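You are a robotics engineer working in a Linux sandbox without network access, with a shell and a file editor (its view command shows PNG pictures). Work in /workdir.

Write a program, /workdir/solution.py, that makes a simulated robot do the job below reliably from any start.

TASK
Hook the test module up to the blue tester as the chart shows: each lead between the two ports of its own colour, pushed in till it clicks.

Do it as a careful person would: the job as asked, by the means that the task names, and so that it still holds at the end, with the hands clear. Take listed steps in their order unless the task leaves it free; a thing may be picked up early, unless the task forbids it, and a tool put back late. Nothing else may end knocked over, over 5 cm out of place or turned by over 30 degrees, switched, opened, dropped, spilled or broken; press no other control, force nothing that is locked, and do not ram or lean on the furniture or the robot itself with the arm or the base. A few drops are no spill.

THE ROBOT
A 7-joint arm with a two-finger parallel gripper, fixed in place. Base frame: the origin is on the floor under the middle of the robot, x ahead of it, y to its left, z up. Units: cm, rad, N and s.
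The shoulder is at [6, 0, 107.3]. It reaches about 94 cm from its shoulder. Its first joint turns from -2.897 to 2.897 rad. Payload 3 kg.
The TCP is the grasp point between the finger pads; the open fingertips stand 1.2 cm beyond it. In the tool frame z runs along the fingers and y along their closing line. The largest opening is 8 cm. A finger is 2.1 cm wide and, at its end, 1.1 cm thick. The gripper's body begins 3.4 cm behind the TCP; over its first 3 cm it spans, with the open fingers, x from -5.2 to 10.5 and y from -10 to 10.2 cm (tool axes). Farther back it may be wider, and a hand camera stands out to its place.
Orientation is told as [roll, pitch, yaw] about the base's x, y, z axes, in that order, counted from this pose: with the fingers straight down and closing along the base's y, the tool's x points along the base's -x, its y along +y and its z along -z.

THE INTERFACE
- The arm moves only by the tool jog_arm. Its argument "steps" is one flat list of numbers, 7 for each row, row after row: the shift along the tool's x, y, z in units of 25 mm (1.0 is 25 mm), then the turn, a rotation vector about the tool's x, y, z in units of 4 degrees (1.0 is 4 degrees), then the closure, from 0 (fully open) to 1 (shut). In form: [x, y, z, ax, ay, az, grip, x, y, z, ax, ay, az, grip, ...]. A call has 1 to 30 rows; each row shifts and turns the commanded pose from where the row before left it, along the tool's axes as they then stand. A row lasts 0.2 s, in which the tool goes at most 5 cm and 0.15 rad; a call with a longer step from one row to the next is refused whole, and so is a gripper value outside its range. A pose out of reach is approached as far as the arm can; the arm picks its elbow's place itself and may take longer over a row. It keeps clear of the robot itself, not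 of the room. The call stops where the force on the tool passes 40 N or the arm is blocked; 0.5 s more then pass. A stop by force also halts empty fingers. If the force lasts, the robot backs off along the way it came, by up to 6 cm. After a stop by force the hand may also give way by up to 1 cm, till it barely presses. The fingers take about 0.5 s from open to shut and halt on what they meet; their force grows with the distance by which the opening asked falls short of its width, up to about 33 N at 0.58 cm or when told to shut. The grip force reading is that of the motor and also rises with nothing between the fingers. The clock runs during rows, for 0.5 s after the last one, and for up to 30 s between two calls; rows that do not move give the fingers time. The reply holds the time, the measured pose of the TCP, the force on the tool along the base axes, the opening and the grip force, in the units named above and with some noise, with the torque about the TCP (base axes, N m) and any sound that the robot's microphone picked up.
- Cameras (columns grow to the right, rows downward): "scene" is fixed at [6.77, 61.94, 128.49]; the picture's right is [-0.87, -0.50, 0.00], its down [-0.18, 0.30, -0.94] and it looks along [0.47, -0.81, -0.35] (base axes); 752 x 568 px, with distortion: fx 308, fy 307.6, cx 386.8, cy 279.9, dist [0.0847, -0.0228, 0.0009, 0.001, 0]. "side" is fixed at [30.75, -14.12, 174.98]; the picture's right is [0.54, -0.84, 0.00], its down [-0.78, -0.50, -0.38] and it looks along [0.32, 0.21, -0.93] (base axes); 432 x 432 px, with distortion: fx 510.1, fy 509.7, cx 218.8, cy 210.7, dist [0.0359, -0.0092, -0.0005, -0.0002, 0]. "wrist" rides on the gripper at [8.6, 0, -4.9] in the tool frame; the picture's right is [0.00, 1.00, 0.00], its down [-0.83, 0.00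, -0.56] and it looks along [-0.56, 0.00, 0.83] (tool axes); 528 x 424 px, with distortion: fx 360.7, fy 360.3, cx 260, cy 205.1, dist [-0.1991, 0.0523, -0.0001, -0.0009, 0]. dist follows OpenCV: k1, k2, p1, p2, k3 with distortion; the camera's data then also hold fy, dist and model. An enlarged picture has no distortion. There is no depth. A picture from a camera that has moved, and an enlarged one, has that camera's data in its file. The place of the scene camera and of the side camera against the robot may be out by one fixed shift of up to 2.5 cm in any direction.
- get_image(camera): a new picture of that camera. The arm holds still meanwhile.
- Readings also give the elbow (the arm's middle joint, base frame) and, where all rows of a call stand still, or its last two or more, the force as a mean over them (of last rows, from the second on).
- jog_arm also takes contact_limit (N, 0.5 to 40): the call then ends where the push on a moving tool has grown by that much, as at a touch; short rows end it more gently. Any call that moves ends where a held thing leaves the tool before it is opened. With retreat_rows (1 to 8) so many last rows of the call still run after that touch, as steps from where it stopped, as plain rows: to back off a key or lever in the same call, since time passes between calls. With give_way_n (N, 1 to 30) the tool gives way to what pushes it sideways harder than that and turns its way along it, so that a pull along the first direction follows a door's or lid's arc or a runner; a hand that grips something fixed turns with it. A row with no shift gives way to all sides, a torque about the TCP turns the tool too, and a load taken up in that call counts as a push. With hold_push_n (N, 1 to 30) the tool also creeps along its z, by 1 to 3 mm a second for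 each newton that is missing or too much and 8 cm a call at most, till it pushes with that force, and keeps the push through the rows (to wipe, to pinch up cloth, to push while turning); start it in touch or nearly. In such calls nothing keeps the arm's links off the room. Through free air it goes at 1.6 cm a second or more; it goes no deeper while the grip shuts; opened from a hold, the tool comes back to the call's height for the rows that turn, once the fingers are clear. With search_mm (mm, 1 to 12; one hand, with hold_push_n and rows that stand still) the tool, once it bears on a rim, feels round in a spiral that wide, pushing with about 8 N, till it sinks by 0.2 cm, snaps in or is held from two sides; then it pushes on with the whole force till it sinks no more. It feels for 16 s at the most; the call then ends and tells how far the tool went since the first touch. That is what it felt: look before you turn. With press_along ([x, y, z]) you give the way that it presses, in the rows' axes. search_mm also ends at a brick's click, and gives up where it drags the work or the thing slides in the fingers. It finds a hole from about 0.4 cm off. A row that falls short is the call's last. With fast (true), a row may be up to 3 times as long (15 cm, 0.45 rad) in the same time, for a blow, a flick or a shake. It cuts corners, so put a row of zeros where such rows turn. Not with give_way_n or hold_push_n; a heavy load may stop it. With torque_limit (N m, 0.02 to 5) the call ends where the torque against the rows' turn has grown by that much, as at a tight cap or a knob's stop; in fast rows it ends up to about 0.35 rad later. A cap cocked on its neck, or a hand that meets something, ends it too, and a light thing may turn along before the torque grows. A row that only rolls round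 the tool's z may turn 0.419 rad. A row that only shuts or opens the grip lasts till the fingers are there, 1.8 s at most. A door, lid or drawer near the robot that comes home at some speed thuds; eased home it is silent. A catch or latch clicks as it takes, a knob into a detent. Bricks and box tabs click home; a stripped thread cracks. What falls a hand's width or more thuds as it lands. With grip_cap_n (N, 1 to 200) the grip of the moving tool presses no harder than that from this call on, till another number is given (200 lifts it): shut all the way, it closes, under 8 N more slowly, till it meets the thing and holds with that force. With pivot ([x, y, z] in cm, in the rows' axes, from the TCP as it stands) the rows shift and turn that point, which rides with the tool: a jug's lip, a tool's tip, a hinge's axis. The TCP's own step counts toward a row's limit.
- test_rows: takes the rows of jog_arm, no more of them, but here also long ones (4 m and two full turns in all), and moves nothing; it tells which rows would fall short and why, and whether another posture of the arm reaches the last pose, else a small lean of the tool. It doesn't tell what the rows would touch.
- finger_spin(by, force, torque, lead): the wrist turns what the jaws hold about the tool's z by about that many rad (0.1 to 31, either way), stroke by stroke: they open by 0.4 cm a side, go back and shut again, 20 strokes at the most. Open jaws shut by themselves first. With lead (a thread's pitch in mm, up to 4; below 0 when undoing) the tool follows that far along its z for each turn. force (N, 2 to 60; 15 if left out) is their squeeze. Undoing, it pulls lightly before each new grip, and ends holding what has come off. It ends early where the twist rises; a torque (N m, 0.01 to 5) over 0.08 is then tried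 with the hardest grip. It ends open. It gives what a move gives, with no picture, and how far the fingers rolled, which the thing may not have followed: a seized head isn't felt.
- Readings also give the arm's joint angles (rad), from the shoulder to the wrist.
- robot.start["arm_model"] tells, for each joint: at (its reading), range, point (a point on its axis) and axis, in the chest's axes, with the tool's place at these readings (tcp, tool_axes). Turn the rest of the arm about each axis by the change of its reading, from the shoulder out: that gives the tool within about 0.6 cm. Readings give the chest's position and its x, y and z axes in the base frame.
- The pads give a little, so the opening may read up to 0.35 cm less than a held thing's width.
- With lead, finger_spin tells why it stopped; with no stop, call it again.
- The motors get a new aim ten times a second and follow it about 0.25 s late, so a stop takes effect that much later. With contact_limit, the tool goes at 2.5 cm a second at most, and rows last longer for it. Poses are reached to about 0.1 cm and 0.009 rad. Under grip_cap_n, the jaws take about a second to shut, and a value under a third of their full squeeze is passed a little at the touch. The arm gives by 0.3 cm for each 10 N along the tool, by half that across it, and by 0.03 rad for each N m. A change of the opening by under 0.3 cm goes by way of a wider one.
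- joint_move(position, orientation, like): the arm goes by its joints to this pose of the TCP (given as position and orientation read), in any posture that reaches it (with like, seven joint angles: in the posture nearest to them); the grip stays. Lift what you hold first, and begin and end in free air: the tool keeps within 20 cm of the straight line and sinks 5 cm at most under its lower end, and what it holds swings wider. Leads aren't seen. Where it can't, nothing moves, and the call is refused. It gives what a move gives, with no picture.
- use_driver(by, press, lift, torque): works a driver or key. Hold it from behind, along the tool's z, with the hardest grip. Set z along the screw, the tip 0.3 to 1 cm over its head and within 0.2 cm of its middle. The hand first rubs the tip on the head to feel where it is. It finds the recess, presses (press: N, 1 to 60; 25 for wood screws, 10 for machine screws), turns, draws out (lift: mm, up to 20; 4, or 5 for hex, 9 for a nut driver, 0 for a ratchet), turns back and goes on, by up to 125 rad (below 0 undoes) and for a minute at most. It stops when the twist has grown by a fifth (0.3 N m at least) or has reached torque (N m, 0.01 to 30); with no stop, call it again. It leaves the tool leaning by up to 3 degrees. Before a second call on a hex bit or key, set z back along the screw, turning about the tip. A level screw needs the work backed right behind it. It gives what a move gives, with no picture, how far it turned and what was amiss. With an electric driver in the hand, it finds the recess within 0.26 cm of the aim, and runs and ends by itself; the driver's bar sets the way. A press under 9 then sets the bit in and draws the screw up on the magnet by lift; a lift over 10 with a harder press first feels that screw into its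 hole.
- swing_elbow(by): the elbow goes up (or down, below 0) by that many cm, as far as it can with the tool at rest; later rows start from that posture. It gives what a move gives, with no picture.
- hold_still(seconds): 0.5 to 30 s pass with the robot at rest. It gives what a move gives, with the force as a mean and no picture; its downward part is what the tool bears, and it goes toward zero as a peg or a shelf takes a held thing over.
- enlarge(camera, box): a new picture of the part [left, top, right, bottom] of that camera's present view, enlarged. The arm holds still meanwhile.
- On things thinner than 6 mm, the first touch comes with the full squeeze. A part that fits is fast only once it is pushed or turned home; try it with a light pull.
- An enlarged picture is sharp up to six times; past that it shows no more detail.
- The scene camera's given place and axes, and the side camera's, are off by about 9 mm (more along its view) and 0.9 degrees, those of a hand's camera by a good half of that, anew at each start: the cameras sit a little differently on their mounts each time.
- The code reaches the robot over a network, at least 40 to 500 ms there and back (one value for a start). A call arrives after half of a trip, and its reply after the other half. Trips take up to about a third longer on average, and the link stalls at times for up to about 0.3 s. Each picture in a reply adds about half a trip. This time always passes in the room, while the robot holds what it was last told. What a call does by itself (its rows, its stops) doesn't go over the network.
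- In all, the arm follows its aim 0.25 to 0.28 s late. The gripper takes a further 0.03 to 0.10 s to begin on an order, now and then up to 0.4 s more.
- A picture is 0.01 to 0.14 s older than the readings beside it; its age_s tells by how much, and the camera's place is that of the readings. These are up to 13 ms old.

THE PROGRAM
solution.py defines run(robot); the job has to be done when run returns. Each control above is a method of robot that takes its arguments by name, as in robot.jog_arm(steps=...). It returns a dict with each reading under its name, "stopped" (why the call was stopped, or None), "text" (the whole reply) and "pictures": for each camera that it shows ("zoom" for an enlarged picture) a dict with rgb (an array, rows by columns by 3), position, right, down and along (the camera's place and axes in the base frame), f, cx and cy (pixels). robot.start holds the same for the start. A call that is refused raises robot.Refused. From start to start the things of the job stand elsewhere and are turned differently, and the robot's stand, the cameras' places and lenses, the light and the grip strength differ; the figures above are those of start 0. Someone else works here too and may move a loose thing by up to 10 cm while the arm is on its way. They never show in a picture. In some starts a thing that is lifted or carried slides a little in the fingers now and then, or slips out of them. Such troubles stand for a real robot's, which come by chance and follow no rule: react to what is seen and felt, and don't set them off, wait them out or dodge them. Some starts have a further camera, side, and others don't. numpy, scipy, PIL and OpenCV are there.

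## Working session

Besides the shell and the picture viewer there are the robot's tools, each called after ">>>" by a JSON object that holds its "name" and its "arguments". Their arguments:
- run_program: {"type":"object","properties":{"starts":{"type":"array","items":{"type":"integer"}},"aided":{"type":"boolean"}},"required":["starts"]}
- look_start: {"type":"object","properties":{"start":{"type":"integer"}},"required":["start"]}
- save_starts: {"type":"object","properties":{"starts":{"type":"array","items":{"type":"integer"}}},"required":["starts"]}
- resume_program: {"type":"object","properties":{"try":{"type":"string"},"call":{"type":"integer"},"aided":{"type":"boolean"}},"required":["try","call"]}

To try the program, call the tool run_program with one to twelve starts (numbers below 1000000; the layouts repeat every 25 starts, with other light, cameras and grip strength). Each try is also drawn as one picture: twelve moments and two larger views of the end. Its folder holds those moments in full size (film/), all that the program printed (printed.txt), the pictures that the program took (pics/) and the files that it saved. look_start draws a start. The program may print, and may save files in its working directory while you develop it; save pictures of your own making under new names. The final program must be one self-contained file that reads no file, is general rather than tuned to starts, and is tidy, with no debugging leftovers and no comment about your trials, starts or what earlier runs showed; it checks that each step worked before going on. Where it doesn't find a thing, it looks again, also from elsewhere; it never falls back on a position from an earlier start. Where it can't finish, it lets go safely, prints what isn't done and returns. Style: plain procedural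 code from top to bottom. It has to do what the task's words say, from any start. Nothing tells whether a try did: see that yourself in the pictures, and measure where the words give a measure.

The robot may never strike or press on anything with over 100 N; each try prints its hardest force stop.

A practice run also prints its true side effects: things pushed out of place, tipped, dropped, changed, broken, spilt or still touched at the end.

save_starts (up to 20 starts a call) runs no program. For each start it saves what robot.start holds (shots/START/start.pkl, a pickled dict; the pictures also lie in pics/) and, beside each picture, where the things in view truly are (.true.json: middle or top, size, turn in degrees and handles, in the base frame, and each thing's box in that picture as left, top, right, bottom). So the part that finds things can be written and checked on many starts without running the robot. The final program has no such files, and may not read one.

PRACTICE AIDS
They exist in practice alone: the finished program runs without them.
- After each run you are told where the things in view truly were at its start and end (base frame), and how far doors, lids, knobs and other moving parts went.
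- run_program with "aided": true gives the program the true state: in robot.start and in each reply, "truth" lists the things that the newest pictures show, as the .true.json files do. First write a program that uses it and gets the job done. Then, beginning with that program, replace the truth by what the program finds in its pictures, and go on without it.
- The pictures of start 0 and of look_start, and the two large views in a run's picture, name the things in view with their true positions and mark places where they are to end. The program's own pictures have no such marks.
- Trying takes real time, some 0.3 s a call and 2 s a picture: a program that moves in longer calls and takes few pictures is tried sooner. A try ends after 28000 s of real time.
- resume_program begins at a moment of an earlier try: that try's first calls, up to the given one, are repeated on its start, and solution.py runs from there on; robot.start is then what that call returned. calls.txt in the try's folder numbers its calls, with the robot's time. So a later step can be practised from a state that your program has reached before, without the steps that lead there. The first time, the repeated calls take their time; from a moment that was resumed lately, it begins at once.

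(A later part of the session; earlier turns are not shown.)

View /workdir/runs/041_start1010/film.png

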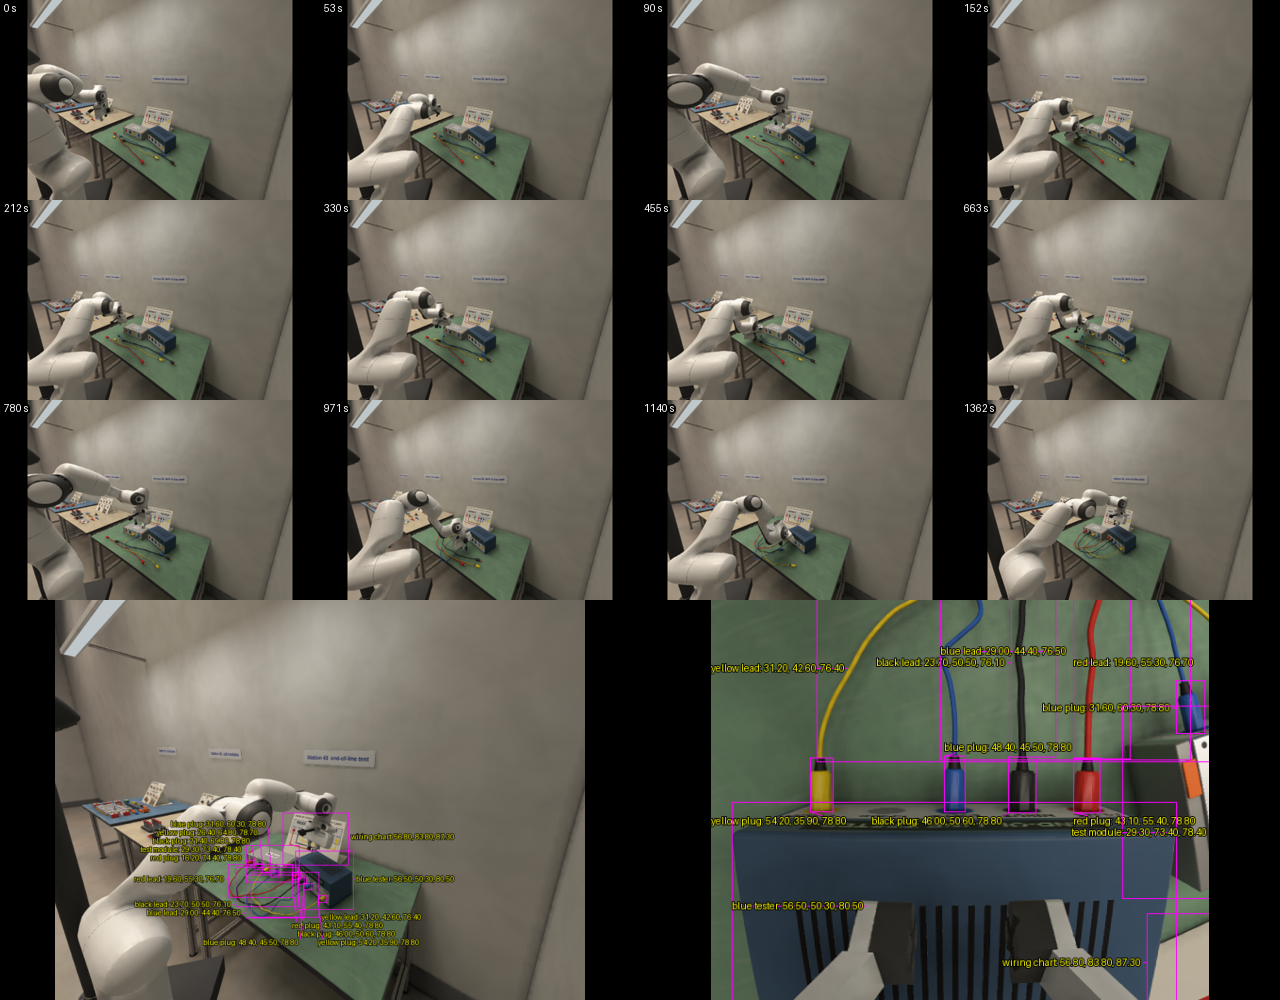

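>>> {"name": "run_program", "arguments": {"starts": [1012,1013,1014,1015,1016,1017,1018,1019,1020,1021,1022,1023]}}

```text
start 1012: the program ran to its end; ended at 931 s after 503 calls; force stops 0; side effects: none; picture: runs/042_start1012/film.png
truly, at the start (base frame, cm): red lead middle [31.4, 55.0, 74.4]; red plug middle [11.9, 77.4, 75.0], turned -145.0 degrees; red plug middle [51.0, 32.5, 75.0], turned -143.0 degrees; black lead middle [36.7, 42.3, 74.4]; black plug middle [14.3, 62.0, 75.0], turned -137.0 degrees; black plug middle [59.1, 22.6, 75.0], turned -136.0 degrees; yellow lead middle [37.3, 57.5, 74.4]; yellow plug middle [17.0, 78.9, 74.8], turned 47.0 degrees; yellow plug middle [55.0, 34.3, 74.9], turned -64.0 degrees; blue lead middle [42.5, 49.9, 74.3]; blue plug middle [21.0, 70.0, 74.8], turned 49.0 degrees; blue plug middle [64.1, 30.0, 74.8], turned 43.0 degrees
truly, at the end (base frame, cm): red lead middle [31.7, 56.1, 76.4]; red plug middle [29.2, 77.4, 78.8], turned 13.0 degrees; red plug middle [53.4, 54.5, 78.8], turned -51.0 degrees; black lead middle [36.1, 51.8, 76.2]; black plug middle [34.6, 72.9, 78.8], turned 51.0 degrees; black plug middle [57.1, 50.3, 78.8], turned -70.0 degrees; yellow lead middle [45.9, 45.4, 75.6]; yellow plug middle [39.7, 68.2, 78.8], turned 52.0 degrees; yellow plug middle [67.9, 37.5, 78.6], turned -128.0 degrees; blue lead middle [43.6, 43.5, 75.9]; blue plug middle [45.1, 63.7, 78.7], turned -33.0 degrees; blue plug middle [60.5, 45.8, 78.8], turned -119.0 degrees; blue tester middle [67.5, 52.0, 80.5], turned -48.0 degrees; wiring chart middle [71.5, 76.9, 87.3], turned -47.0 degrees; test module middle [42.4, 76.8, 78.4], turned -40.0 degrees
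All four leads are plugged in.

start 1013: the program ran to its end; ended at 1373 s after 632 calls; force stops 0; side effects: none; picture: runs/042_start1013/film.png
truly, at the start (base frame, cm): red lead middle [32.2, 39.7, 74.4]; red plug middle [13.3, 62.6, 75.0], turned -60.0 degrees; red plug middle [52.4, 17.8, 75.0], turned -145.0 degrees; black lead middle [19.7, 41.1, 74.4]; black plug middle [-1.4, 62.2, 75.0], turned -141.0 degrees; black plug middle [40.8, 20.1, 75.0], turned -140.0 degrees; yellow lead middle [26.2, 54.6, 74.4]; yellow plug middle [7.9, 77.2, 74.8], turned 33.0 degrees; yellow plug middle [50.2, 40.7, 74.9], turned -1.0 degrees; blue lead middle [26.8, 50.9, 74.4]; blue plug middle [2.9, 68.1, 74.8], turned 55.0 degrees; blue plug middle [50.5, 33.6, 74.8], turned 49.0 degrees; blue tester middle [56.3, 47.7, 80.5], turned -41.0 degrees; test module middle [27.6, 67.9, 78.4], turned -40.0 degrees
truly, at the end (base frame, cm): red lead middle [20.1, 47.6, 76.2]; red plug middle [14.4, 68.4, 78.8], turned 63.0 degrees; red plug middle [41.9, 48.2, 78.8], turned -122.0 degrees; black lead middle [25.0, 43.9, 76.4]; black plug middle [19.8, 64.0, 78.8], turned 26.0 degrees; black plug middle [46.2, 44.6, 78.8], turned -86.0 degrees; yellow lead middle [35.8, 41.8, 76.3]; yellow plug middle [25.0, 59.3, 78.7], turned 139.0 degrees; yellow plug middle [58.7, 33.4, 78.8], turned -40.0 degrees; blue lead middle [30.3, 39.0, 76.4]; blue plug middle [30.3, 54.8, 78.8], turned -122.0 degrees; blue plug middle [50.3, 40.7, 78.8], turned -41.0 degrees; blue tester middle [56.3, 47.7, 80.5], turned -41.0 degrees; wiring chart middle [58.6, 73.5, 87.3], turned -45.0 degrees; test module middle [27.6, 67.9, 78.4], turned -40.0 degrees
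All four leads are plugged in.

start 1014: the program ran to its end; ended at 1254 s after 708 calls; force stops 0; side effects: none; picture: runs/042_start1014/film.png
truly, at the start (base frame, cm): red lead middle [51.3, 9.7, 74.6]; red plug middle [49.8, 39.4, 75.0], turned 172.0 degrees; red plug middle [52.7, -20.1, 75.0], turned 4.0 degrees; black lead middle [50.5, -2.7, 74.6]; black plug middle [48.5, 26.9, 75.0], turned 175.0 degrees; black plug middle [51.8, -32.3, 75.0], turned 159.0 degrees; yellow lead middle [65.7, 21.5, 74.3]; yellow plug middle [68.9, 50.8, 74.8], turned -2.0 degrees; yellow plug middle [64.3, -7.9, 74.8], turned 2.0 degrees; blue lead middle [67.1, 0.7, 74.4]; blue plug middle [65.1, 30.1, 74.9], turned -83.0 degrees; blue plug middle [68.5, -28.8, 74.8], turned 4.0 degrees
truly, at the end (base frame, cm): red lead middle [57.5, 25.3, 76.1]; red plug middle [72.1, 39.4, 78.8], turned 29.0 degrees; red plug middle [69.3, 6.9, 78.8], turned -138.0 degrees; black lead middle [60.3, 19.2, 76.6]; black plug middle [73.0, 32.4, 78.8], turned 35.0 degrees; black plug middle [69.2, 1.2, 78.8], turned -92.0 degrees; yellow lead middle [59.8, 6.6, 76.4]; yellow plug middle [73.5, 25.4, 78.8], turned -69.0 degrees; yellow plug middle [68.1, -15.4, 78.8], turned -94.0 degrees; blue lead middle [57.7, 4.4, 75.9]; blue plug middle [74.3, 18.4, 78.7], turned -77.0 degrees; blue plug middle [68.7, -4.3, 78.8], turned -120.0 degrees; blue tester middle [77.9, -4.7, 80.5], turned -92.0 degrees; test module middle [81.3, 29.9, 78.4], turned -83.0 degrees; wiring chart middle [103.8, 17.6, 87.3], turned -94.0 degrees
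All four leads are plugged in.

start 1015: the program ran to its end; ended at 938 s after 496 calls; force stops 0; side effects: none; picture: runs/042_start1015/film.png
truly, at the start (base frame, cm): red lead middle [28.7, 54.5, 74.5]; red plug middle [7.4, 75.0, 75.0], turned -156.0 degrees; red plug middle [54.6, 41.2, 75.0], turned -69.0 degrees; black lead middle [33.5, 40.6, 74.4]; black plug middle [13.8, 63.0, 75.0], turned -148.0 degrees; black plug middle [53.7, 18.8, 75.0], turned -143.0 degrees; yellow lead middle [42.4, 43.5, 74.3]; yellow plug middle [21.7, 64.5, 74.8], turned 49.0 degrees; yellow plug middle [63.2, 22.6, 74.8], turned 50.0 degrees; blue lead middle [39.3, 52.6, 74.3]; blue plug middle [17.7, 72.7, 74.8], turned 49.0 degrees; blue plug middle [60.8, 32.5, 74.8], turned 49.0 degrees
truly, at the end (base frame, cm): red lead middle [29.0, 54.0, 76.2]; red plug middle [29.1, 75.5, 78.8], turned 45.0 degrees; red plug middle [49.7, 50.9, 78.7], turned -157.0 degrees; black lead middle [33.1, 49.5, 76.4]; black plug middle [34.4, 71.0, 78.8], turned 64.0 degrees; black plug middle [53.1, 46.4, 78.7], turned -146.0 degrees; yellow lead middle [42.9, 43.1, 75.8]; yellow plug middle [39.6, 66.3, 78.7], turned 41.0 degrees; yellow plug middle [63.3, 33.1, 78.8], turned -52.0 degrees; blue lead middle [38.5, 44.1, 76.1]; blue plug middle [45.0, 61.9, 78.8], turned -39.0 degrees; blue plug middle [56.4, 41.9, 78.8], turned -69.0 degrees; blue tester middle [63.7, 47.6, 80.5], turned -52.0 degrees; test module middle [42.3, 74.9, 78.4], turned -40.0 degrees; wiring chart middle [64.1, 83.1, 87.3], turned -49.0 degrees
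All four leads are plugged in.

start 1016: the program ran to its end; ended at 1018 s after 553 calls; force stops 0; side effects: none; picture: runs/042_start1016/film.png
truly, at the start (base frame, cm): red lead middle [55.2, 11.9, 74.7]; red plug middle [57.3, 41.6, 75.0], turned 177.0 degrees; red plug middle [54.9, -17.9, 75.0], turned 0.0 degrees; black lead middle [56.3, -7.3, 74.7]; black plug middle [51.4, 21.9, 75.0], turned 175.0 degrees; black plug middle [60.8, -36.5, 75.0], turned 166.0 degrees; yellow lead middle [54.3, -3.6, 74.4]; yellow plug middle [69.3, 20.6, 74.9], turned -119.0 degrees; yellow plug middle [52.1, -31.1, 74.8], turned 18.0 degrees; blue lead middle [63.4, 1.9, 74.3]; blue plug middle [64.6, 31.4, 74.8], turned 2.0 degrees; blue plug middle [62.3, -27.5, 74.8], turned 4.0 degrees
truly, at the end (base frame, cm): red lead middle [53.7, 14.1, 76.3]; red plug middle [68.5, 28.8, 78.8], turned 23.0 degrees; red plug middle [67.5, -1.6, 78.8], turned 124.0 degrees; black lead middle [53.8, 8.0, 76.2]; black plug middle [69.5, 21.8, 78.8], turned -25.0 degrees; black plug middle [66.6, -7.2, 78.8], turned -166.0 degrees; yellow lead middle [57.6, -0.9, 77.2]; yellow plug middle [70.4, 14.9, 78.8], turned 99.0 degrees; yellow plug middle [63.8, -23.7, 78.9], turned -97.0 degrees; blue lead middle [53.8, -2.7, 75.9]; blue plug middle [71.4, 8.0, 78.7], turned -79.0 degrees; blue plug middle [65.5, -12.7, 78.8], turned -98.0 degrees; blue tester middle [74.7, -14.1, 80.5], turned -99.0 degrees; wiring chart middle [99.9, 1.1, 87.3], turned -85.0 degrees; test module middle [78.0, 19.6, 78.4], turned -81.0 degrees
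All four leads are plugged in.

start 1017: the program ran to its end; ended at 916 s after 565 calls; force stops 0; side effects: none; picture: runs/042_start1017/film.png
truly, at the start (base frame, cm): red lead middle [56.0, 12.1, 74.4]; red plug middle [58.1, 41.8, 75.0], turned 170.0 degrees; red plug middle [53.8, -17.7, 75.0], turned 172.0 degrees; black lead middle [48.4, -2.2, 74.4]; black plug middle [50.2, 27.5, 75.0], turned 171.0 degrees; black plug middle [46.7, -32.0, 75.0], turned 172.0 degrees; yellow lead middle [52.7, -4.4, 74.3]; yellow plug middle [54.7, 25.0, 74.8], turned -2.0 degrees; yellow plug middle [50.8, -33.8, 74.8], turned -2.0 degrees; blue lead middle [61.4, 4.8, 74.3]; blue plug middle [61.1, 34.3, 74.8], turned 3.0 degrees; blue plug middle [61.8, -24.7, 74.8], turned 3.0 degrees
truly, at the end (base frame, cm): red lead middle [54.4, 16.2, 76.2]; red plug middle [68.4, 31.2, 78.8], turned 8.0 degrees; red plug middle [67.9, -1.2, 78.8], turned 138.0 degrees; black lead middle [53.7, 10.2, 76.3]; black plug middle [68.2, 24.2, 78.8], turned -12.0 degrees; black plug middle [67.0, -6.7, 78.8], turned 160.0 degrees; yellow lead middle [54.6, -2.3, 75.8]; yellow plug middle [67.5, 17.2, 78.8], turned 24.0 degrees; yellow plug middle [64.2, -23.3, 78.8], turned 9.0 degrees; blue lead middle [52.3, -2.2, 75.9]; blue plug middle [67.3, 10.3, 78.8], turned -21.0 degrees; blue plug middle [66.0, -12.2, 78.8], turned -133.0 degrees; test module middle [76.0, 20.4, 78.4], turned -92.0 degrees; wiring chart middle [100.6, 6.4, 87.3], turned -91.0 degrees; blue tester middle [75.1, -13.6, 80.5], turned -98.0 degrees
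All four leads are plugged in.

start 1018: the program ran to its end; ended at 596 s after 377 calls; force stops 0; side effects: none; picture: runs/042_start1018/film.png
truly, at the start (base frame, cm): red lead middle [4.0, 45.9, 74.4]; red plug middle [-25.8, 46.2, 75.0], turned -96.0 degrees; red plug middle [33.8, 45.7, 75.0], turned -94.0 degrees; black lead middle [-3.0, 50.5, 74.4]; black plug middle [-32.8, 50.2, 75.0], turned -102.0 degrees; black plug middle [26.7, 49.2, 75.0], turned -111.0 degrees; yellow lead middle [5.2, 54.3, 74.4]; yellow plug middle [-24.0, 54.0, 74.8], turned 85.0 degrees; yellow plug middle [34.4, 55.7, 74.8], turned 89.0 degrees; blue lead middle [15.7, 54.0, 74.3]; blue plug middle [-13.3, 58.0, 74.8], turned 91.0 degrees; blue plug middle [44.7, 49.6, 74.8], turned 80.0 degrees
truly, at the end (base frame, cm): red lead middle [-6.6, 50.5, 76.3]; red plug middle [-23.9, 64.0, 78.8], turned 51.0 degrees; red plug middle [9.1, 64.3, 78.8], turned -166.0 degrees; black lead middle [-0.4, 51.1, 76.2]; black plug middle [-17.1, 65.4, 78.8], turned 58.0 degrees; black plug middle [14.7, 64.5, 78.8], turned -16.0 degrees; yellow lead middle [11.3, 54.5, 76.0]; yellow plug middle [-10.1, 66.3, 78.8], turned 59.0 degrees; yellow plug middle [31.5, 64.8, 78.8], turned -30.0 degrees; blue lead middle [10.1, 51.7, 75.9]; blue plug middle [-3.3, 67.6, 78.8], turned 13.0 degrees; blue plug middle [20.3, 64.4, 78.8], turned -38.0 degrees; test module middle [-15.1, 73.8, 78.4], turned 11.0 degrees; blue tester middle [19.9, 73.7, 80.5], turned 2.0 degrees; wiring chart middle [2.8, 100.5, 87.3], turned 0.0 degrees
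All four leads are plugged in.

start 1019: the program ran to its end; ended at 817 s after 484 calls; force stops 0; side effects: none; picture: runs/042_start1019/film.png
truly, at the start (base frame, cm): red lead middle [40.8, 39.7, 74.4]; red plug middle [21.0, 62.0, 75.0], turned -144.0 degrees; red plug middle [60.7, 17.5, 75.0], turned -142.0 degrees; black lead middle [36.7, 49.2, 74.4]; black plug middle [15.4, 70.1, 75.0], turned -143.0 degrees; black plug middle [57.2, 27.6, 75.0], turned -148.0 degrees; yellow lead middle [45.2, 43.6, 74.3]; yellow plug middle [25.1, 65.1, 74.8], turned 46.0 degrees; yellow plug middle [65.4, 22.1, 74.8], turned 45.0 degrees; blue lead middle [46.1, 53.7, 74.3]; blue plug middle [24.8, 74.1, 74.8], turned 48.0 degrees; blue plug middle [67.4, 33.4, 74.8], turned 48.0 degrees
truly, at the end (base frame, cm): red lead middle [31.2, 60.3, 76.4]; red plug middle [30.5, 80.4, 78.8], turned 56.0 degrees; red plug middle [53.6, 57.4, 78.7], turned -63.0 degrees; black lead middle [35.0, 55.2, 76.1]; black plug middle [35.0, 75.0, 78.8], turned 25.0 degrees; black plug middle [56.7, 52.8, 78.7], turned -140.0 degrees; yellow lead middle [43.7, 47.0, 75.8]; yellow plug middle [39.3, 69.4, 78.7], turned 49.0 degrees; yellow plug middle [65.8, 38.6, 78.8], turned 77.0 degrees; blue lead middle [42.8, 44.7, 75.8]; blue plug middle [43.7, 64.1, 78.7], turned 14.0 degrees; blue plug middle [59.5, 47.9, 78.8], turned -77.0 degrees; blue tester middle [67.3, 53.1, 80.5], turned -56.0 degrees; test module middle [43.4, 77.4, 78.4], turned -50.0 degrees
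All four leads are plugged in.

start 1020: the program ran to its end; ended at 720 s after 449 calls; force stops 0; side effects: none; picture: runs/042_start1020/film.png
truly, at the start (base frame, cm): red lead middle [26.2, 55.3, 74.4]; red plug middle [9.2, 79.7, 75.0], turned -152.0 degrees; red plug middle [43.2, 30.8, 75.0], turned -150.0 degrees; black lead middle [28.7, 44.9, 74.4]; black plug middle [9.2, 67.4, 75.0], turned -145.0 degrees; black plug middle [48.2, 22.4, 75.0], turned -144.0 degrees; yellow lead middle [46.0, 51.7, 74.3]; yellow plug middle [21.3, 67.9, 74.8], turned 59.0 degrees; yellow plug middle [70.7, 35.6, 74.8], turned 59.0 degrees; blue lead middle [37.6, 48.2, 74.3]; blue plug middle [15.3, 67.4, 74.9], turned -37.0 degrees; blue plug middle [59.8, 28.8, 74.8], turned 51.0 degrees
truly, at the end (base frame, cm): red lead middle [26.5, 55.8, 76.4]; red plug middle [22.3, 76.3, 78.8], turned 48.0 degrees; red plug middle [47.9, 57.1, 78.8], turned -127.0 degrees; black lead middle [31.0, 52.1, 76.1]; black plug middle [28.0, 72.4, 78.8], turned 68.0 degrees; black plug middle [52.1, 53.3, 78.8], turned -115.0 degrees; yellow lead middle [41.9, 46.3, 75.8]; yellow plug middle [33.7, 68.2, 78.8], turned 33.0 degrees; yellow plug middle [64.5, 42.0, 78.8], turned 157.0 degrees; blue lead middle [40.6, 44.2, 75.9]; blue plug middle [39.3, 64.1, 78.7], turned -31.0 degrees; blue plug middle [56.1, 49.4, 78.7], turned -43.0 degrees; test module middle [35.4, 77.0, 78.4], turned -34.0 degrees; blue tester middle [62.3, 56.3, 80.5], turned -42.0 degrees
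All four leads are plugged in.

start 1021: the program ran to its end; ended at 1072 s after 626 calls; force stops 0; side effects: none; picture: runs/042_start1021/film.png
truly, at the start (base frame, cm): red lead middle [32.3, 24.4, 74.4]; red plug middle [11.7, 45.9, 75.0], turned -142.0 degrees; red plug middle [52.8, 2.8, 75.0], turned -140.0 degrees; black lead middle [43.4, 25.7, 74.4]; black plug middle [26.0, 50.0, 75.0], turned -70.0 degrees; black plug middle [60.8, 1.6, 75.0], turned -148.0 degrees; yellow lead middle [48.2, 33.8, 74.3]; yellow plug middle [28.3, 55.4, 74.8], turned 45.0 degrees; yellow plug middle [68.3, 12.2, 74.8], turned 45.0 degrees; blue lead middle [36.3, 38.6, 74.3]; blue plug middle [14.3, 58.1, 74.8], turned 53.0 degrees; blue plug middle [58.5, 19.1, 74.8], turned 52.0 degrees
truly, at the end (base frame, cm): red lead middle [30.9, 40.8, 76.2]; red plug middle [29.8, 62.5, 78.8], turned 62.0 degrees; red plug middle [52.1, 36.8, 78.8], turned -148.0 degrees; black lead middle [35.9, 35.2, 76.0]; black plug middle [34.7, 57.5, 78.7], turned 88.0 degrees; black plug middle [55.8, 32.6, 78.8], turned -142.0 degrees; yellow lead middle [45.3, 28.9, 75.7]; yellow plug middle [39.3, 52.3, 78.7], turned 56.0 degrees; yellow plug middle [66.6, 19.7, 78.8], turned -90.0 degrees; blue lead middle [39.1, 34.3, 76.2]; blue plug middle [44.2, 47.3, 78.9], turned -57.0 degrees; blue plug middle [59.2, 28.1, 78.8], turned -49.0 degrees; test module middle [42.8, 60.6, 78.4], turned -46.0 degrees; wiring chart middle [69.1, 65.3, 87.3], turned -49.0 degrees; blue tester middle [66.2, 34.3, 80.5], turned -49.0 degrees
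All four leads are plugged in.

start 1022: the program ran to its end; ended at 1050 s after 531 calls; force stops 0; side effects: none; picture: runs/042_start1022/film.png
truly, at the start (base frame, cm): red lead middle [57.7, 10.8, 74.4]; red plug middle [63.0, 40.1, 75.0], turned 160.0 degrees; red plug middle [52.4, -18.5, 75.0], turned 162.0 degrees; black lead middle [67.5, -10.1, 74.4]; black plug middle [70.0, 19.6, 75.0], turned 170.0 degrees; black plug middle [65.2, -39.8, 75.0], turned 171.0 degrees; yellow lead middle [58.4, -0.2, 74.5]; yellow plug middle [46.2, 24.5, 74.8], turned 1.0 degrees; yellow plug middle [59.9, -29.0, 74.8], turned 1.0 degrees; blue lead middle [62.2, -6.8, 74.3]; blue plug middle [63.9, 22.7, 74.8], turned -1.0 degrees; blue plug middle [60.6, -36.2, 74.8], turned -2.0 degrees
truly, at the end (base frame, cm): red lead middle [57.0, 14.7, 76.4]; red plug middle [71.4, 31.1, 78.8], turned 55.0 degrees; red plug middle [70.0, -1.2, 78.8], turned -120.0 degrees; black lead middle [57.2, 8.9, 76.4]; black plug middle [71.6, 24.1, 78.8], turned 91.0 degrees; black plug middle [70.4, -6.8, 78.8], turned 93.0 degrees; yellow lead middle [60.3, -3.5, 75.8]; yellow plug middle [71.5, 17.1, 78.8], turned -10.0 degrees; yellow plug middle [71.1, -23.6, 78.8], turned -115.0 degrees; blue lead middle [57.4, 1.1, 76.0]; blue plug middle [71.7, 10.2, 78.8], turned -87.0 degrees; blue plug middle [70.4, -12.4, 78.9], turned -84.0 degrees; test module middle [79.6, 20.8, 78.4], turned -89.0 degrees; blue tester middle [79.7, -11.8, 80.5], turned -86.0 degrees
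All four leads are plugged in.

start 1023: the program ran to its end; ended at 781 s after 419 calls; force stops 0; side effects: none; picture: runs/042_start1023/film.png
truly, at the start (base frame, cm): red lead middle [29.8, 34.8, 74.4]; red plug middle [9.5, 56.7, 75.0], turned -143.0 degrees; red plug middle [50.1, 13.0, 75.0], turned -141.0 degrees; black lead middle [26.2, 45.5, 74.4]; black plug middle [5.0, 66.4, 75.0], turned -145.0 degrees; black plug middle [44.2, 22.1, 75.0], turned -161.0 degrees; yellow lead middle [36.4, 41.3, 74.4]; yellow plug middle [18.3, 64.5, 74.8], turned -39.0 degrees; yellow plug middle [55.2, 18.6, 74.8], turned 36.0 degrees; blue lead middle [33.1, 48.3, 74.3]; blue plug middle [11.3, 68.1, 74.8], turned 46.0 degrees; blue plug middle [55.0, 28.6, 74.8], turned 50.0 degrees
truly, at the end (base frame, cm): red lead middle [26.2, 50.2, 76.2]; red plug middle [23.7, 69.8, 78.8], turned -2.0 degrees; red plug middle [47.8, 51.9, 78.8], turned 177.0 degrees; black lead middle [30.2, 46.4, 76.3]; black plug middle [29.6, 66.1, 78.8], turned 59.0 degrees; black plug middle [51.1, 47.3, 78.8], turned -101.0 degrees; yellow lead middle [39.3, 40.7, 75.8]; yellow plug middle [35.3, 62.1, 78.8], turned 98.0 degrees; yellow plug middle [60.7, 33.6, 78.8], turned 80.0 degrees; blue lead middle [42.7, 38.1, 76.3]; blue plug middle [41.3, 58.3, 78.8], turned -31.0 degrees; blue plug middle [54.2, 42.7, 78.8], turned -53.0 degrees; blue tester middle [61.7, 48.1, 80.5], turned -54.0 degrees; wiring chart middle [71.7, 69.0, 87.3], turned -45.0 degrees; test module middle [36.8, 70.9, 78.4], turned -33.0 degrees
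All four leads are plugged in.
```

>>> {"name": "run_program", "arguments": {"starts": [1024]}}

```text
start 1024: the program ran to its end; ended at 684 s after 428 calls; force stops 0; side effects: none; picture: runs/043_start1024/film.png
truly, at the start (base frame, cm): red lead middle [34.2, 43.3, 74.4]; red plug middle [13.7, 65.0, 75.0], turned -147.0 degrees; red plug middle [54.7, 21.8, 75.0], turned -142.0 degrees; black lead middle [38.0, 54.2, 74.4]; black plug middle [19.2, 77.4, 75.0], turned -151.0 degrees; black plug middle [56.3, 30.7, 75.0], turned -151.0 degrees; yellow lead middle [54.3, 44.2, 74.6]; yellow plug middle [26.8, 53.3, 74.8], turned 71.0 degrees; yellow plug middle [76.1, 26.5, 74.8], turned -147.0 degrees; blue lead middle [52.0, 45.8, 74.3]; blue plug middle [30.9, 66.3, 74.8], turned 44.0 degrees; blue plug middle [73.0, 25.3, 74.8], turned 46.0 degrees
truly, at the end (base frame, cm): red lead middle [34.3, 55.8, 76.2]; red plug middle [34.7, 78.1, 78.7], turned 14.0 degrees; red plug middle [54.4, 50.6, 78.8], turned -85.0 degrees; black lead middle [38.6, 50.8, 76.1]; black plug middle [39.4, 72.9, 78.8], turned 15.0 degrees; black plug middle [58.2, 46.5, 78.8], turned -104.0 degrees; yellow lead middle [48.8, 43.8, 76.0]; yellow plug middle [44.0, 67.5, 78.8], turned -45.0 degrees; yellow plug middle [69.7, 34.2, 78.8], turned -47.0 degrees; blue lead middle [46.2, 41.5, 75.9]; blue plug middle [48.7, 62.5, 78.8], turned -43.0 degrees; blue plug middle [62.0, 42.3, 78.8], turned -79.0 degrees; blue tester middle [68.6, 48.7, 80.5], turned -46.0 degrees; test module middle [47.7, 75.9, 78.4], turned -47.0 degrees
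All four leads are plugged in.
```

```bash
cd /workdir; cat > /tmp/d2.txt <<'EOF'
1012 29.2 77.4 53.4 54.5 34.6 72.9 57.1 50.3 39.7 68.2 67.9 37.5 45.1 63.7 60.5 45.8 42.4 76.8 -40 67.5 52.0 -48
1013 14.4 68.4 41.9 48.2 19.8 64.0 46.2 44.6 25.0 59.3 58.7 33.4 30.3 54.8 50.3 40.7 27.6 67.9 -40 56.3 47.7 -41
1014 72.1 39.4 69.3 6.9 73.0 32.4 69.2 1.2 73.5 25.4 68.1 -15.4 74.3 18.4 68.7 -4.3 81.3 29.9 -83 77.9 -4.7 -92
1015 29.1 75.5 49.7 50.9 34.4 71.0 53.1 46.4 39.6 66.3 63.3 33.1 45.0 61.9 56.4 41.9 42.3 74.9 -40 63.7 47.6 -52
1016 68.5 28.8 67.5 -1.6 69.5 21.8 66.6 -7.2 70.4 14.9 63.8 -23.7 71.4 8.0 65.5 -12.7 78.0 19.6 -81 74.7 -14.1 -99
1017 68.4 31.2 67.9 -1.2 68.2 24.2 67.0 -6.7 67.5 17.2 64.2 -23.3 67.3 10.3 66.0 -12.2 76.0 20.4 -92 75.1 -13.6 -98
1018 -23.9 64.0 9.1 64.3 -17.1 65.4 14.7 64.5 -10.1 66.3 31.5 64.8 -3.3 67.6 20.3 64.4 -15.1 73.8 11 19.9 73.7 2
1019 30.5 80.4 53.6 57.4 35.0 75.0 56.7 52.8 39.3 69.4 65.8 38.6 43.7 64.1 59.5 47.9 43.4 77.4 -50 67.3 53.1 -56
1020 22.3 76.3 47.9 57.1 28.0 72.4 52.1 53.3 33.7 68.2 64.5 42.0 39.3 64.1 56.1 49.4 35.4 77.0 -34 62.3 56.3 -42
1021 29.8 62.5 52.1 36.8 34.7 57.5 55.8 32.6 39.3 52.3 66.6 19.7 44.2 47.3 59.2 28.1 42.8 60.6 -46 66.2 34.3 -49
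1022 71.4 31.1 70.0 -1.2 71.6 24.1 70.4 -6.8 71.5 17.1 71.1 -23.6 71.7 10.2 70.4 -12.4 79.6 20.8 -89 79.7 -11.8 -86
1023 23.7 69.8 47.8 51.9 29.6 66.1 51.1 47.3 35.3 62.1 60.7 33.6 41.3 58.3 54.2 42.7 36.8 70.9 -33 61.7 48.1 -54
1024 34.7 78.1 54.4 50.6 39.4 72.9 58.2 46.5 44.0 67.5 69.7 34.2 48.7 62.5 62.0 42.3 47.7 75.9 -47 68.6 48.7 -46
EOF
python /tmp/seat.py /tmp/d2.txt; cmp solution.py runs/043_start1024/solution.py && echo same file; head -12 runs/042_start1012/calls.txt; for d in runs/04[123]_*; do echo -n "$d "; grep -ci 'thud\|slip\|left the' $d/calls.txt; done | tr '\n' ' '; ls runs/042_start1012/pics | tail -6
```

```text
1012 out [1.5 1.5 1.8 1.8] left [ 10.5   3.5  -3.5 -10.5] | out [1.3 1.4 1.9 1.9] left [ 11.3   5.7 -11.    0.1]
1013 out [1.6 1.5 1.8 1.8] left [ 10.4   3.5  -3.5 -10.5] | out [1.6 1.5 1.7 1.7] left [ 11.2   5.6 -11.2  -0.1]
1014 out [1.5 1.4 1.8 1.8] left [ 10.6   3.5  -3.5 -10.6] | out [1.5 1.4 1.9 1.7] left [ 11.3   5.6 -11.    0.1]
1015 out [1.5 1.6 1.8 1.7] left [ 10.5   3.5  -3.5 -10.4] | out [1.5 1.6 1.7 1.8] left [ 11.2   5.6 -11.2   0. ]
1016 out [1.4 1.6 1.7 1.8] left [ 10.6   3.5  -3.5 -10.4] | out [1.6 1.6 1.8 1.8] left [ 11.2   5.5 -11.2  -0.1]
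1017 out [1.5 1.4 1.9 1.8] left [ 10.5   3.5  -3.5 -10.4] | out [1.4 1.5 1.9 1.7] left [ 11.3   5.7 -11.1   0.1]
1018 out [1.4 1.4 1.8 1.8] left [ 10.5   3.6  -3.5 -10.4] | out [1.5 1.5 1.8 1.8] left [ 11.1   5.5 -11.3  -0.1]
1019 out [1.5 1.5 1.8 1.8] left [ 10.6   3.6  -3.5 -10.4] | out [1.5 1.5 1.9 1.9] left [ 11.2   5.7 -11.2   0.1]
1020 out [1.4 1.5 1.7 2. ] left [ 10.5   3.6  -3.5 -10.4] | out [1.5 1.6 1.7 1.8] left [ 11.2   5.6 -11.2  -0. ]
1021 out [1.5 1.5 1.8 1.7] left [ 10.4   3.4  -3.5 -10.5] | out [1.5 1.5 1.8 1.9] left [ 11.1   5.5 -11.3  -0.1]
1022 out [1.5 1.4 1.7 1.6] left [ 10.4   3.4  -3.6 -10.5] | out [1.4 1.4 1.9 1.8] left [ 11.3   5.6 -11.2   0.1]
1023 out [1.6 1.4 1.7 1.6] left [ 10.4   3.4  -3.5 -10.6] | out [1.5 1.5 1.8 1.7] left [ 11.2   5.6 -11.1   0. ]
1024 out [1.5 1.6 1.9 1.9] left [ 10.5   3.5  -3.6 -10.5] | out [1.4 1.5 1.8 1.7] left [ 11.2   5.6 -11.2  -0. ]
same file
1 3.2 s joint_move
2 4.6 s hold_still
3 5.0 s get_image
4 8.4 s jog_arm
5 11.8 s joint_move
6 13.3 s hold_still
7 13.6 s get_image
8 15.4 s joint_move
9 16.9 s hold_still
10 17.2 s get_image
11 20.0 s joint_move
12 21.5 s hold_still
runs/041_start1000 0 runs/041_start1001 0 runs/041_start1002 0 runs/041_start1003 0 runs/041_start1004 0 runs/041_start1005 0 runs/041_start1006 0 runs/041_start1007 0 runs/041_start1008 0 runs/041_start1009 0 runs/041_start1010 0 runs/041_start1011 0 runs/042_start1012 0 runs/042_start1013 0 runs/042_start1014 0 runs/042_start1015 0 runs/042_start1016 0 runs/042_start1017 0 runs/042_start1018 0 runs/042_start1019 0 runs/042_start1020 0 runs/042_start1021 0 runs/042_start1022 0 runs/042_start1023 0 runs/043_start1024 0 550_wrist.json
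550_wrist.png
553_wrist.json
553_wrist.png
556_wrist.json
556_wrist.png
```

View /workdir/runs/042_start1012/film.png

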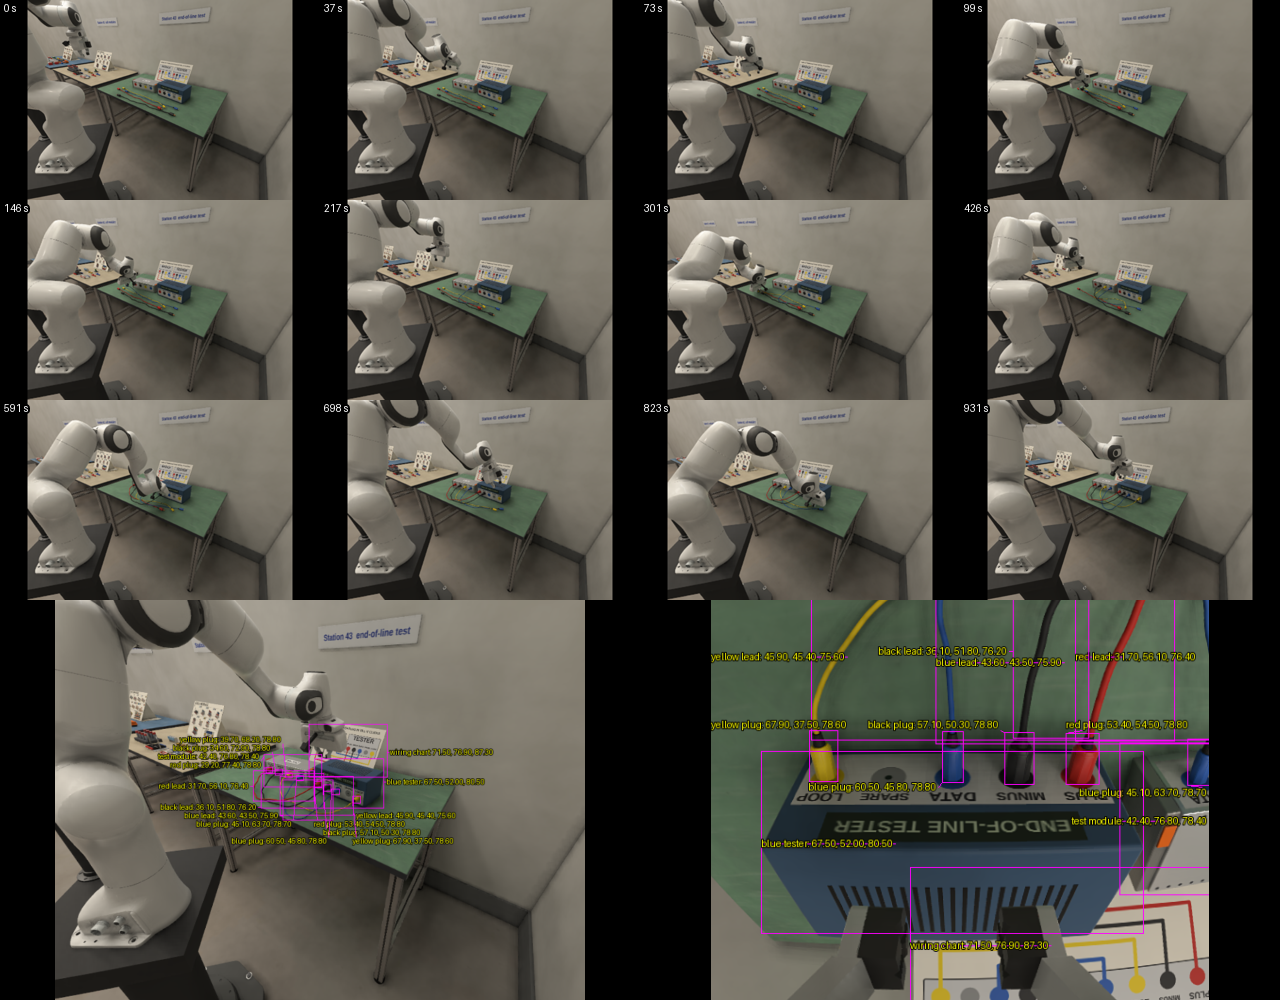

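```bash
cd /workdir; python - <<'EOF'
import cv2,glob,numpy as np
fs=sorted(glob.glob('runs/042_start1012/pics/*_wrist.png'))[-2:]
cv2.imwrite('/tmp/m.png',np.hstack([cv2.resize(cv2.imread(f),None,fx=1.5,fy=1.5,interpolation=cv2.INTER_CUBIC) for f in fs]))
EOF
grep -c 'open(\|DBG\|truth' solution.py; sed -n 1,22p solution.py; tail -28 solution.py
```

```text
0
"""Hook the test module up to the tester: each lead between the two ports of its own colour.

The wrist camera measures both boxes by the rings round their ports. Before each move it maps the plugs
and leads on the bench. A plug that can be gripped is pushed into its port until it clicks; one that
cannot is first raked away from a box or laid down in a free place. At the end every port is looked at.

Lengths are in cm, forces in N. A heading is an angle about the vertical in degrees; a tilt is
how far the fingers point ahead of straight down, away from the wrist camera.
"""
import collections
import copy
import functools
import itertools
from types import SimpleNamespace

import cv2
import numpy as np
from scipy import ndimage, sparse
from scipy.optimize import least_squares
from scipy.sparse.csgraph import dijkstra
from scipy.spatial.transform import Rotation

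            raise GiveUp("no loose plug is left that can be found and handled")
        action, plan = move
        job.tries[action, plan.plug.port] += 1
        action(job, plan)
    raise GiveUp("too many attempts")


def clear_off(job):
    """Set down whatever is still in the fingers and lift the hand away."""
    job.aim = (job.tcp, job.axes)
    if job.grip == 1.0 and job.reply["opening"] > 0.06:
        go(job, np.r_[job.tcp[:2], job.bench + 2.2], job.axes, step=0.5, contact_limit=4.0)
        let_go(job, 3.5)
    rise_clear(job, 24.0)


def run(robot):
    job = new_job(robot)
    try:
        search_boxes(job)
        measure_boxes(job, list(BOX_KINDS))
        set_station(job)
        connect_leads(job)
        print("All four leads are plugged in.")
    except (GiveUp, robot.Refused) as reason:
        missing = [f"{colour} in the {kind}" for kind, colour in PORT_ORDER if (kind, colour) not in job.seated]
        print(f"Not done ({reason}). Not plugged in: {', '.join(missing) or 'none, but not all checked'}.")
    clear_off(job)
```

View /tmp/m.png

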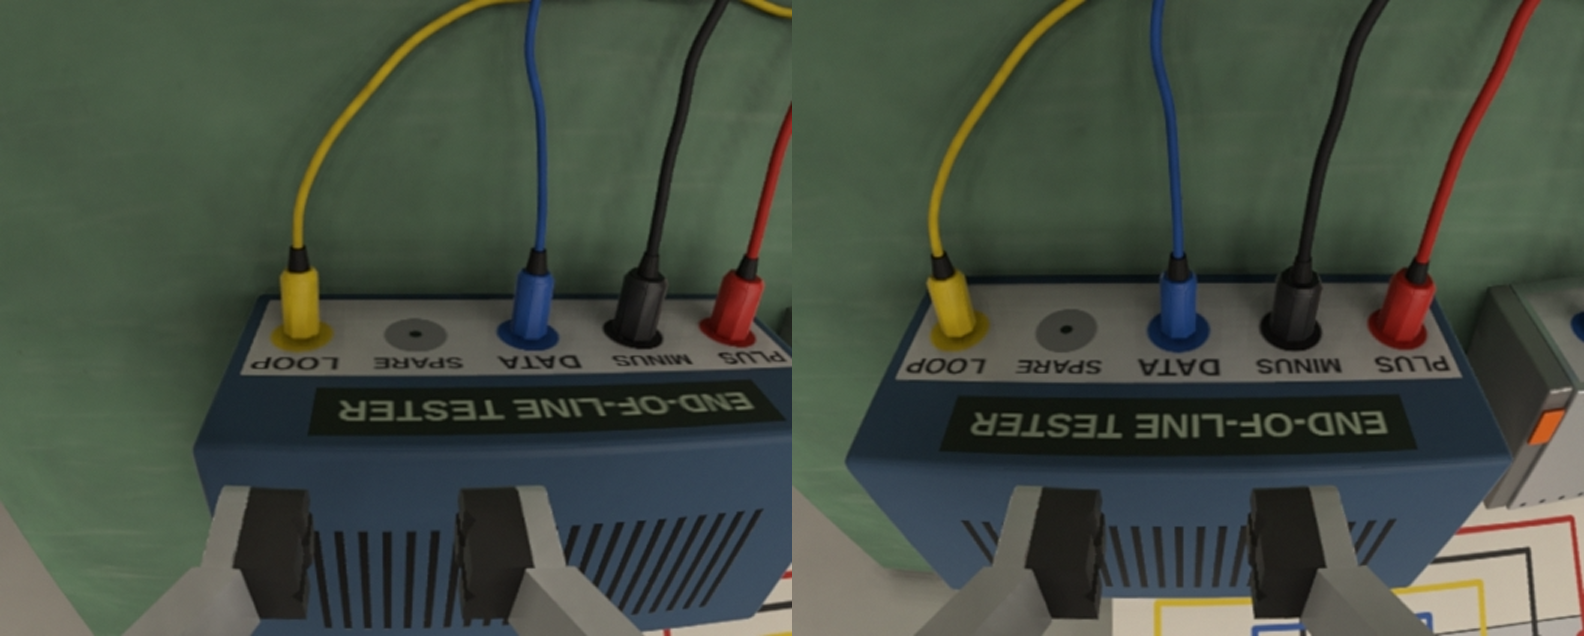

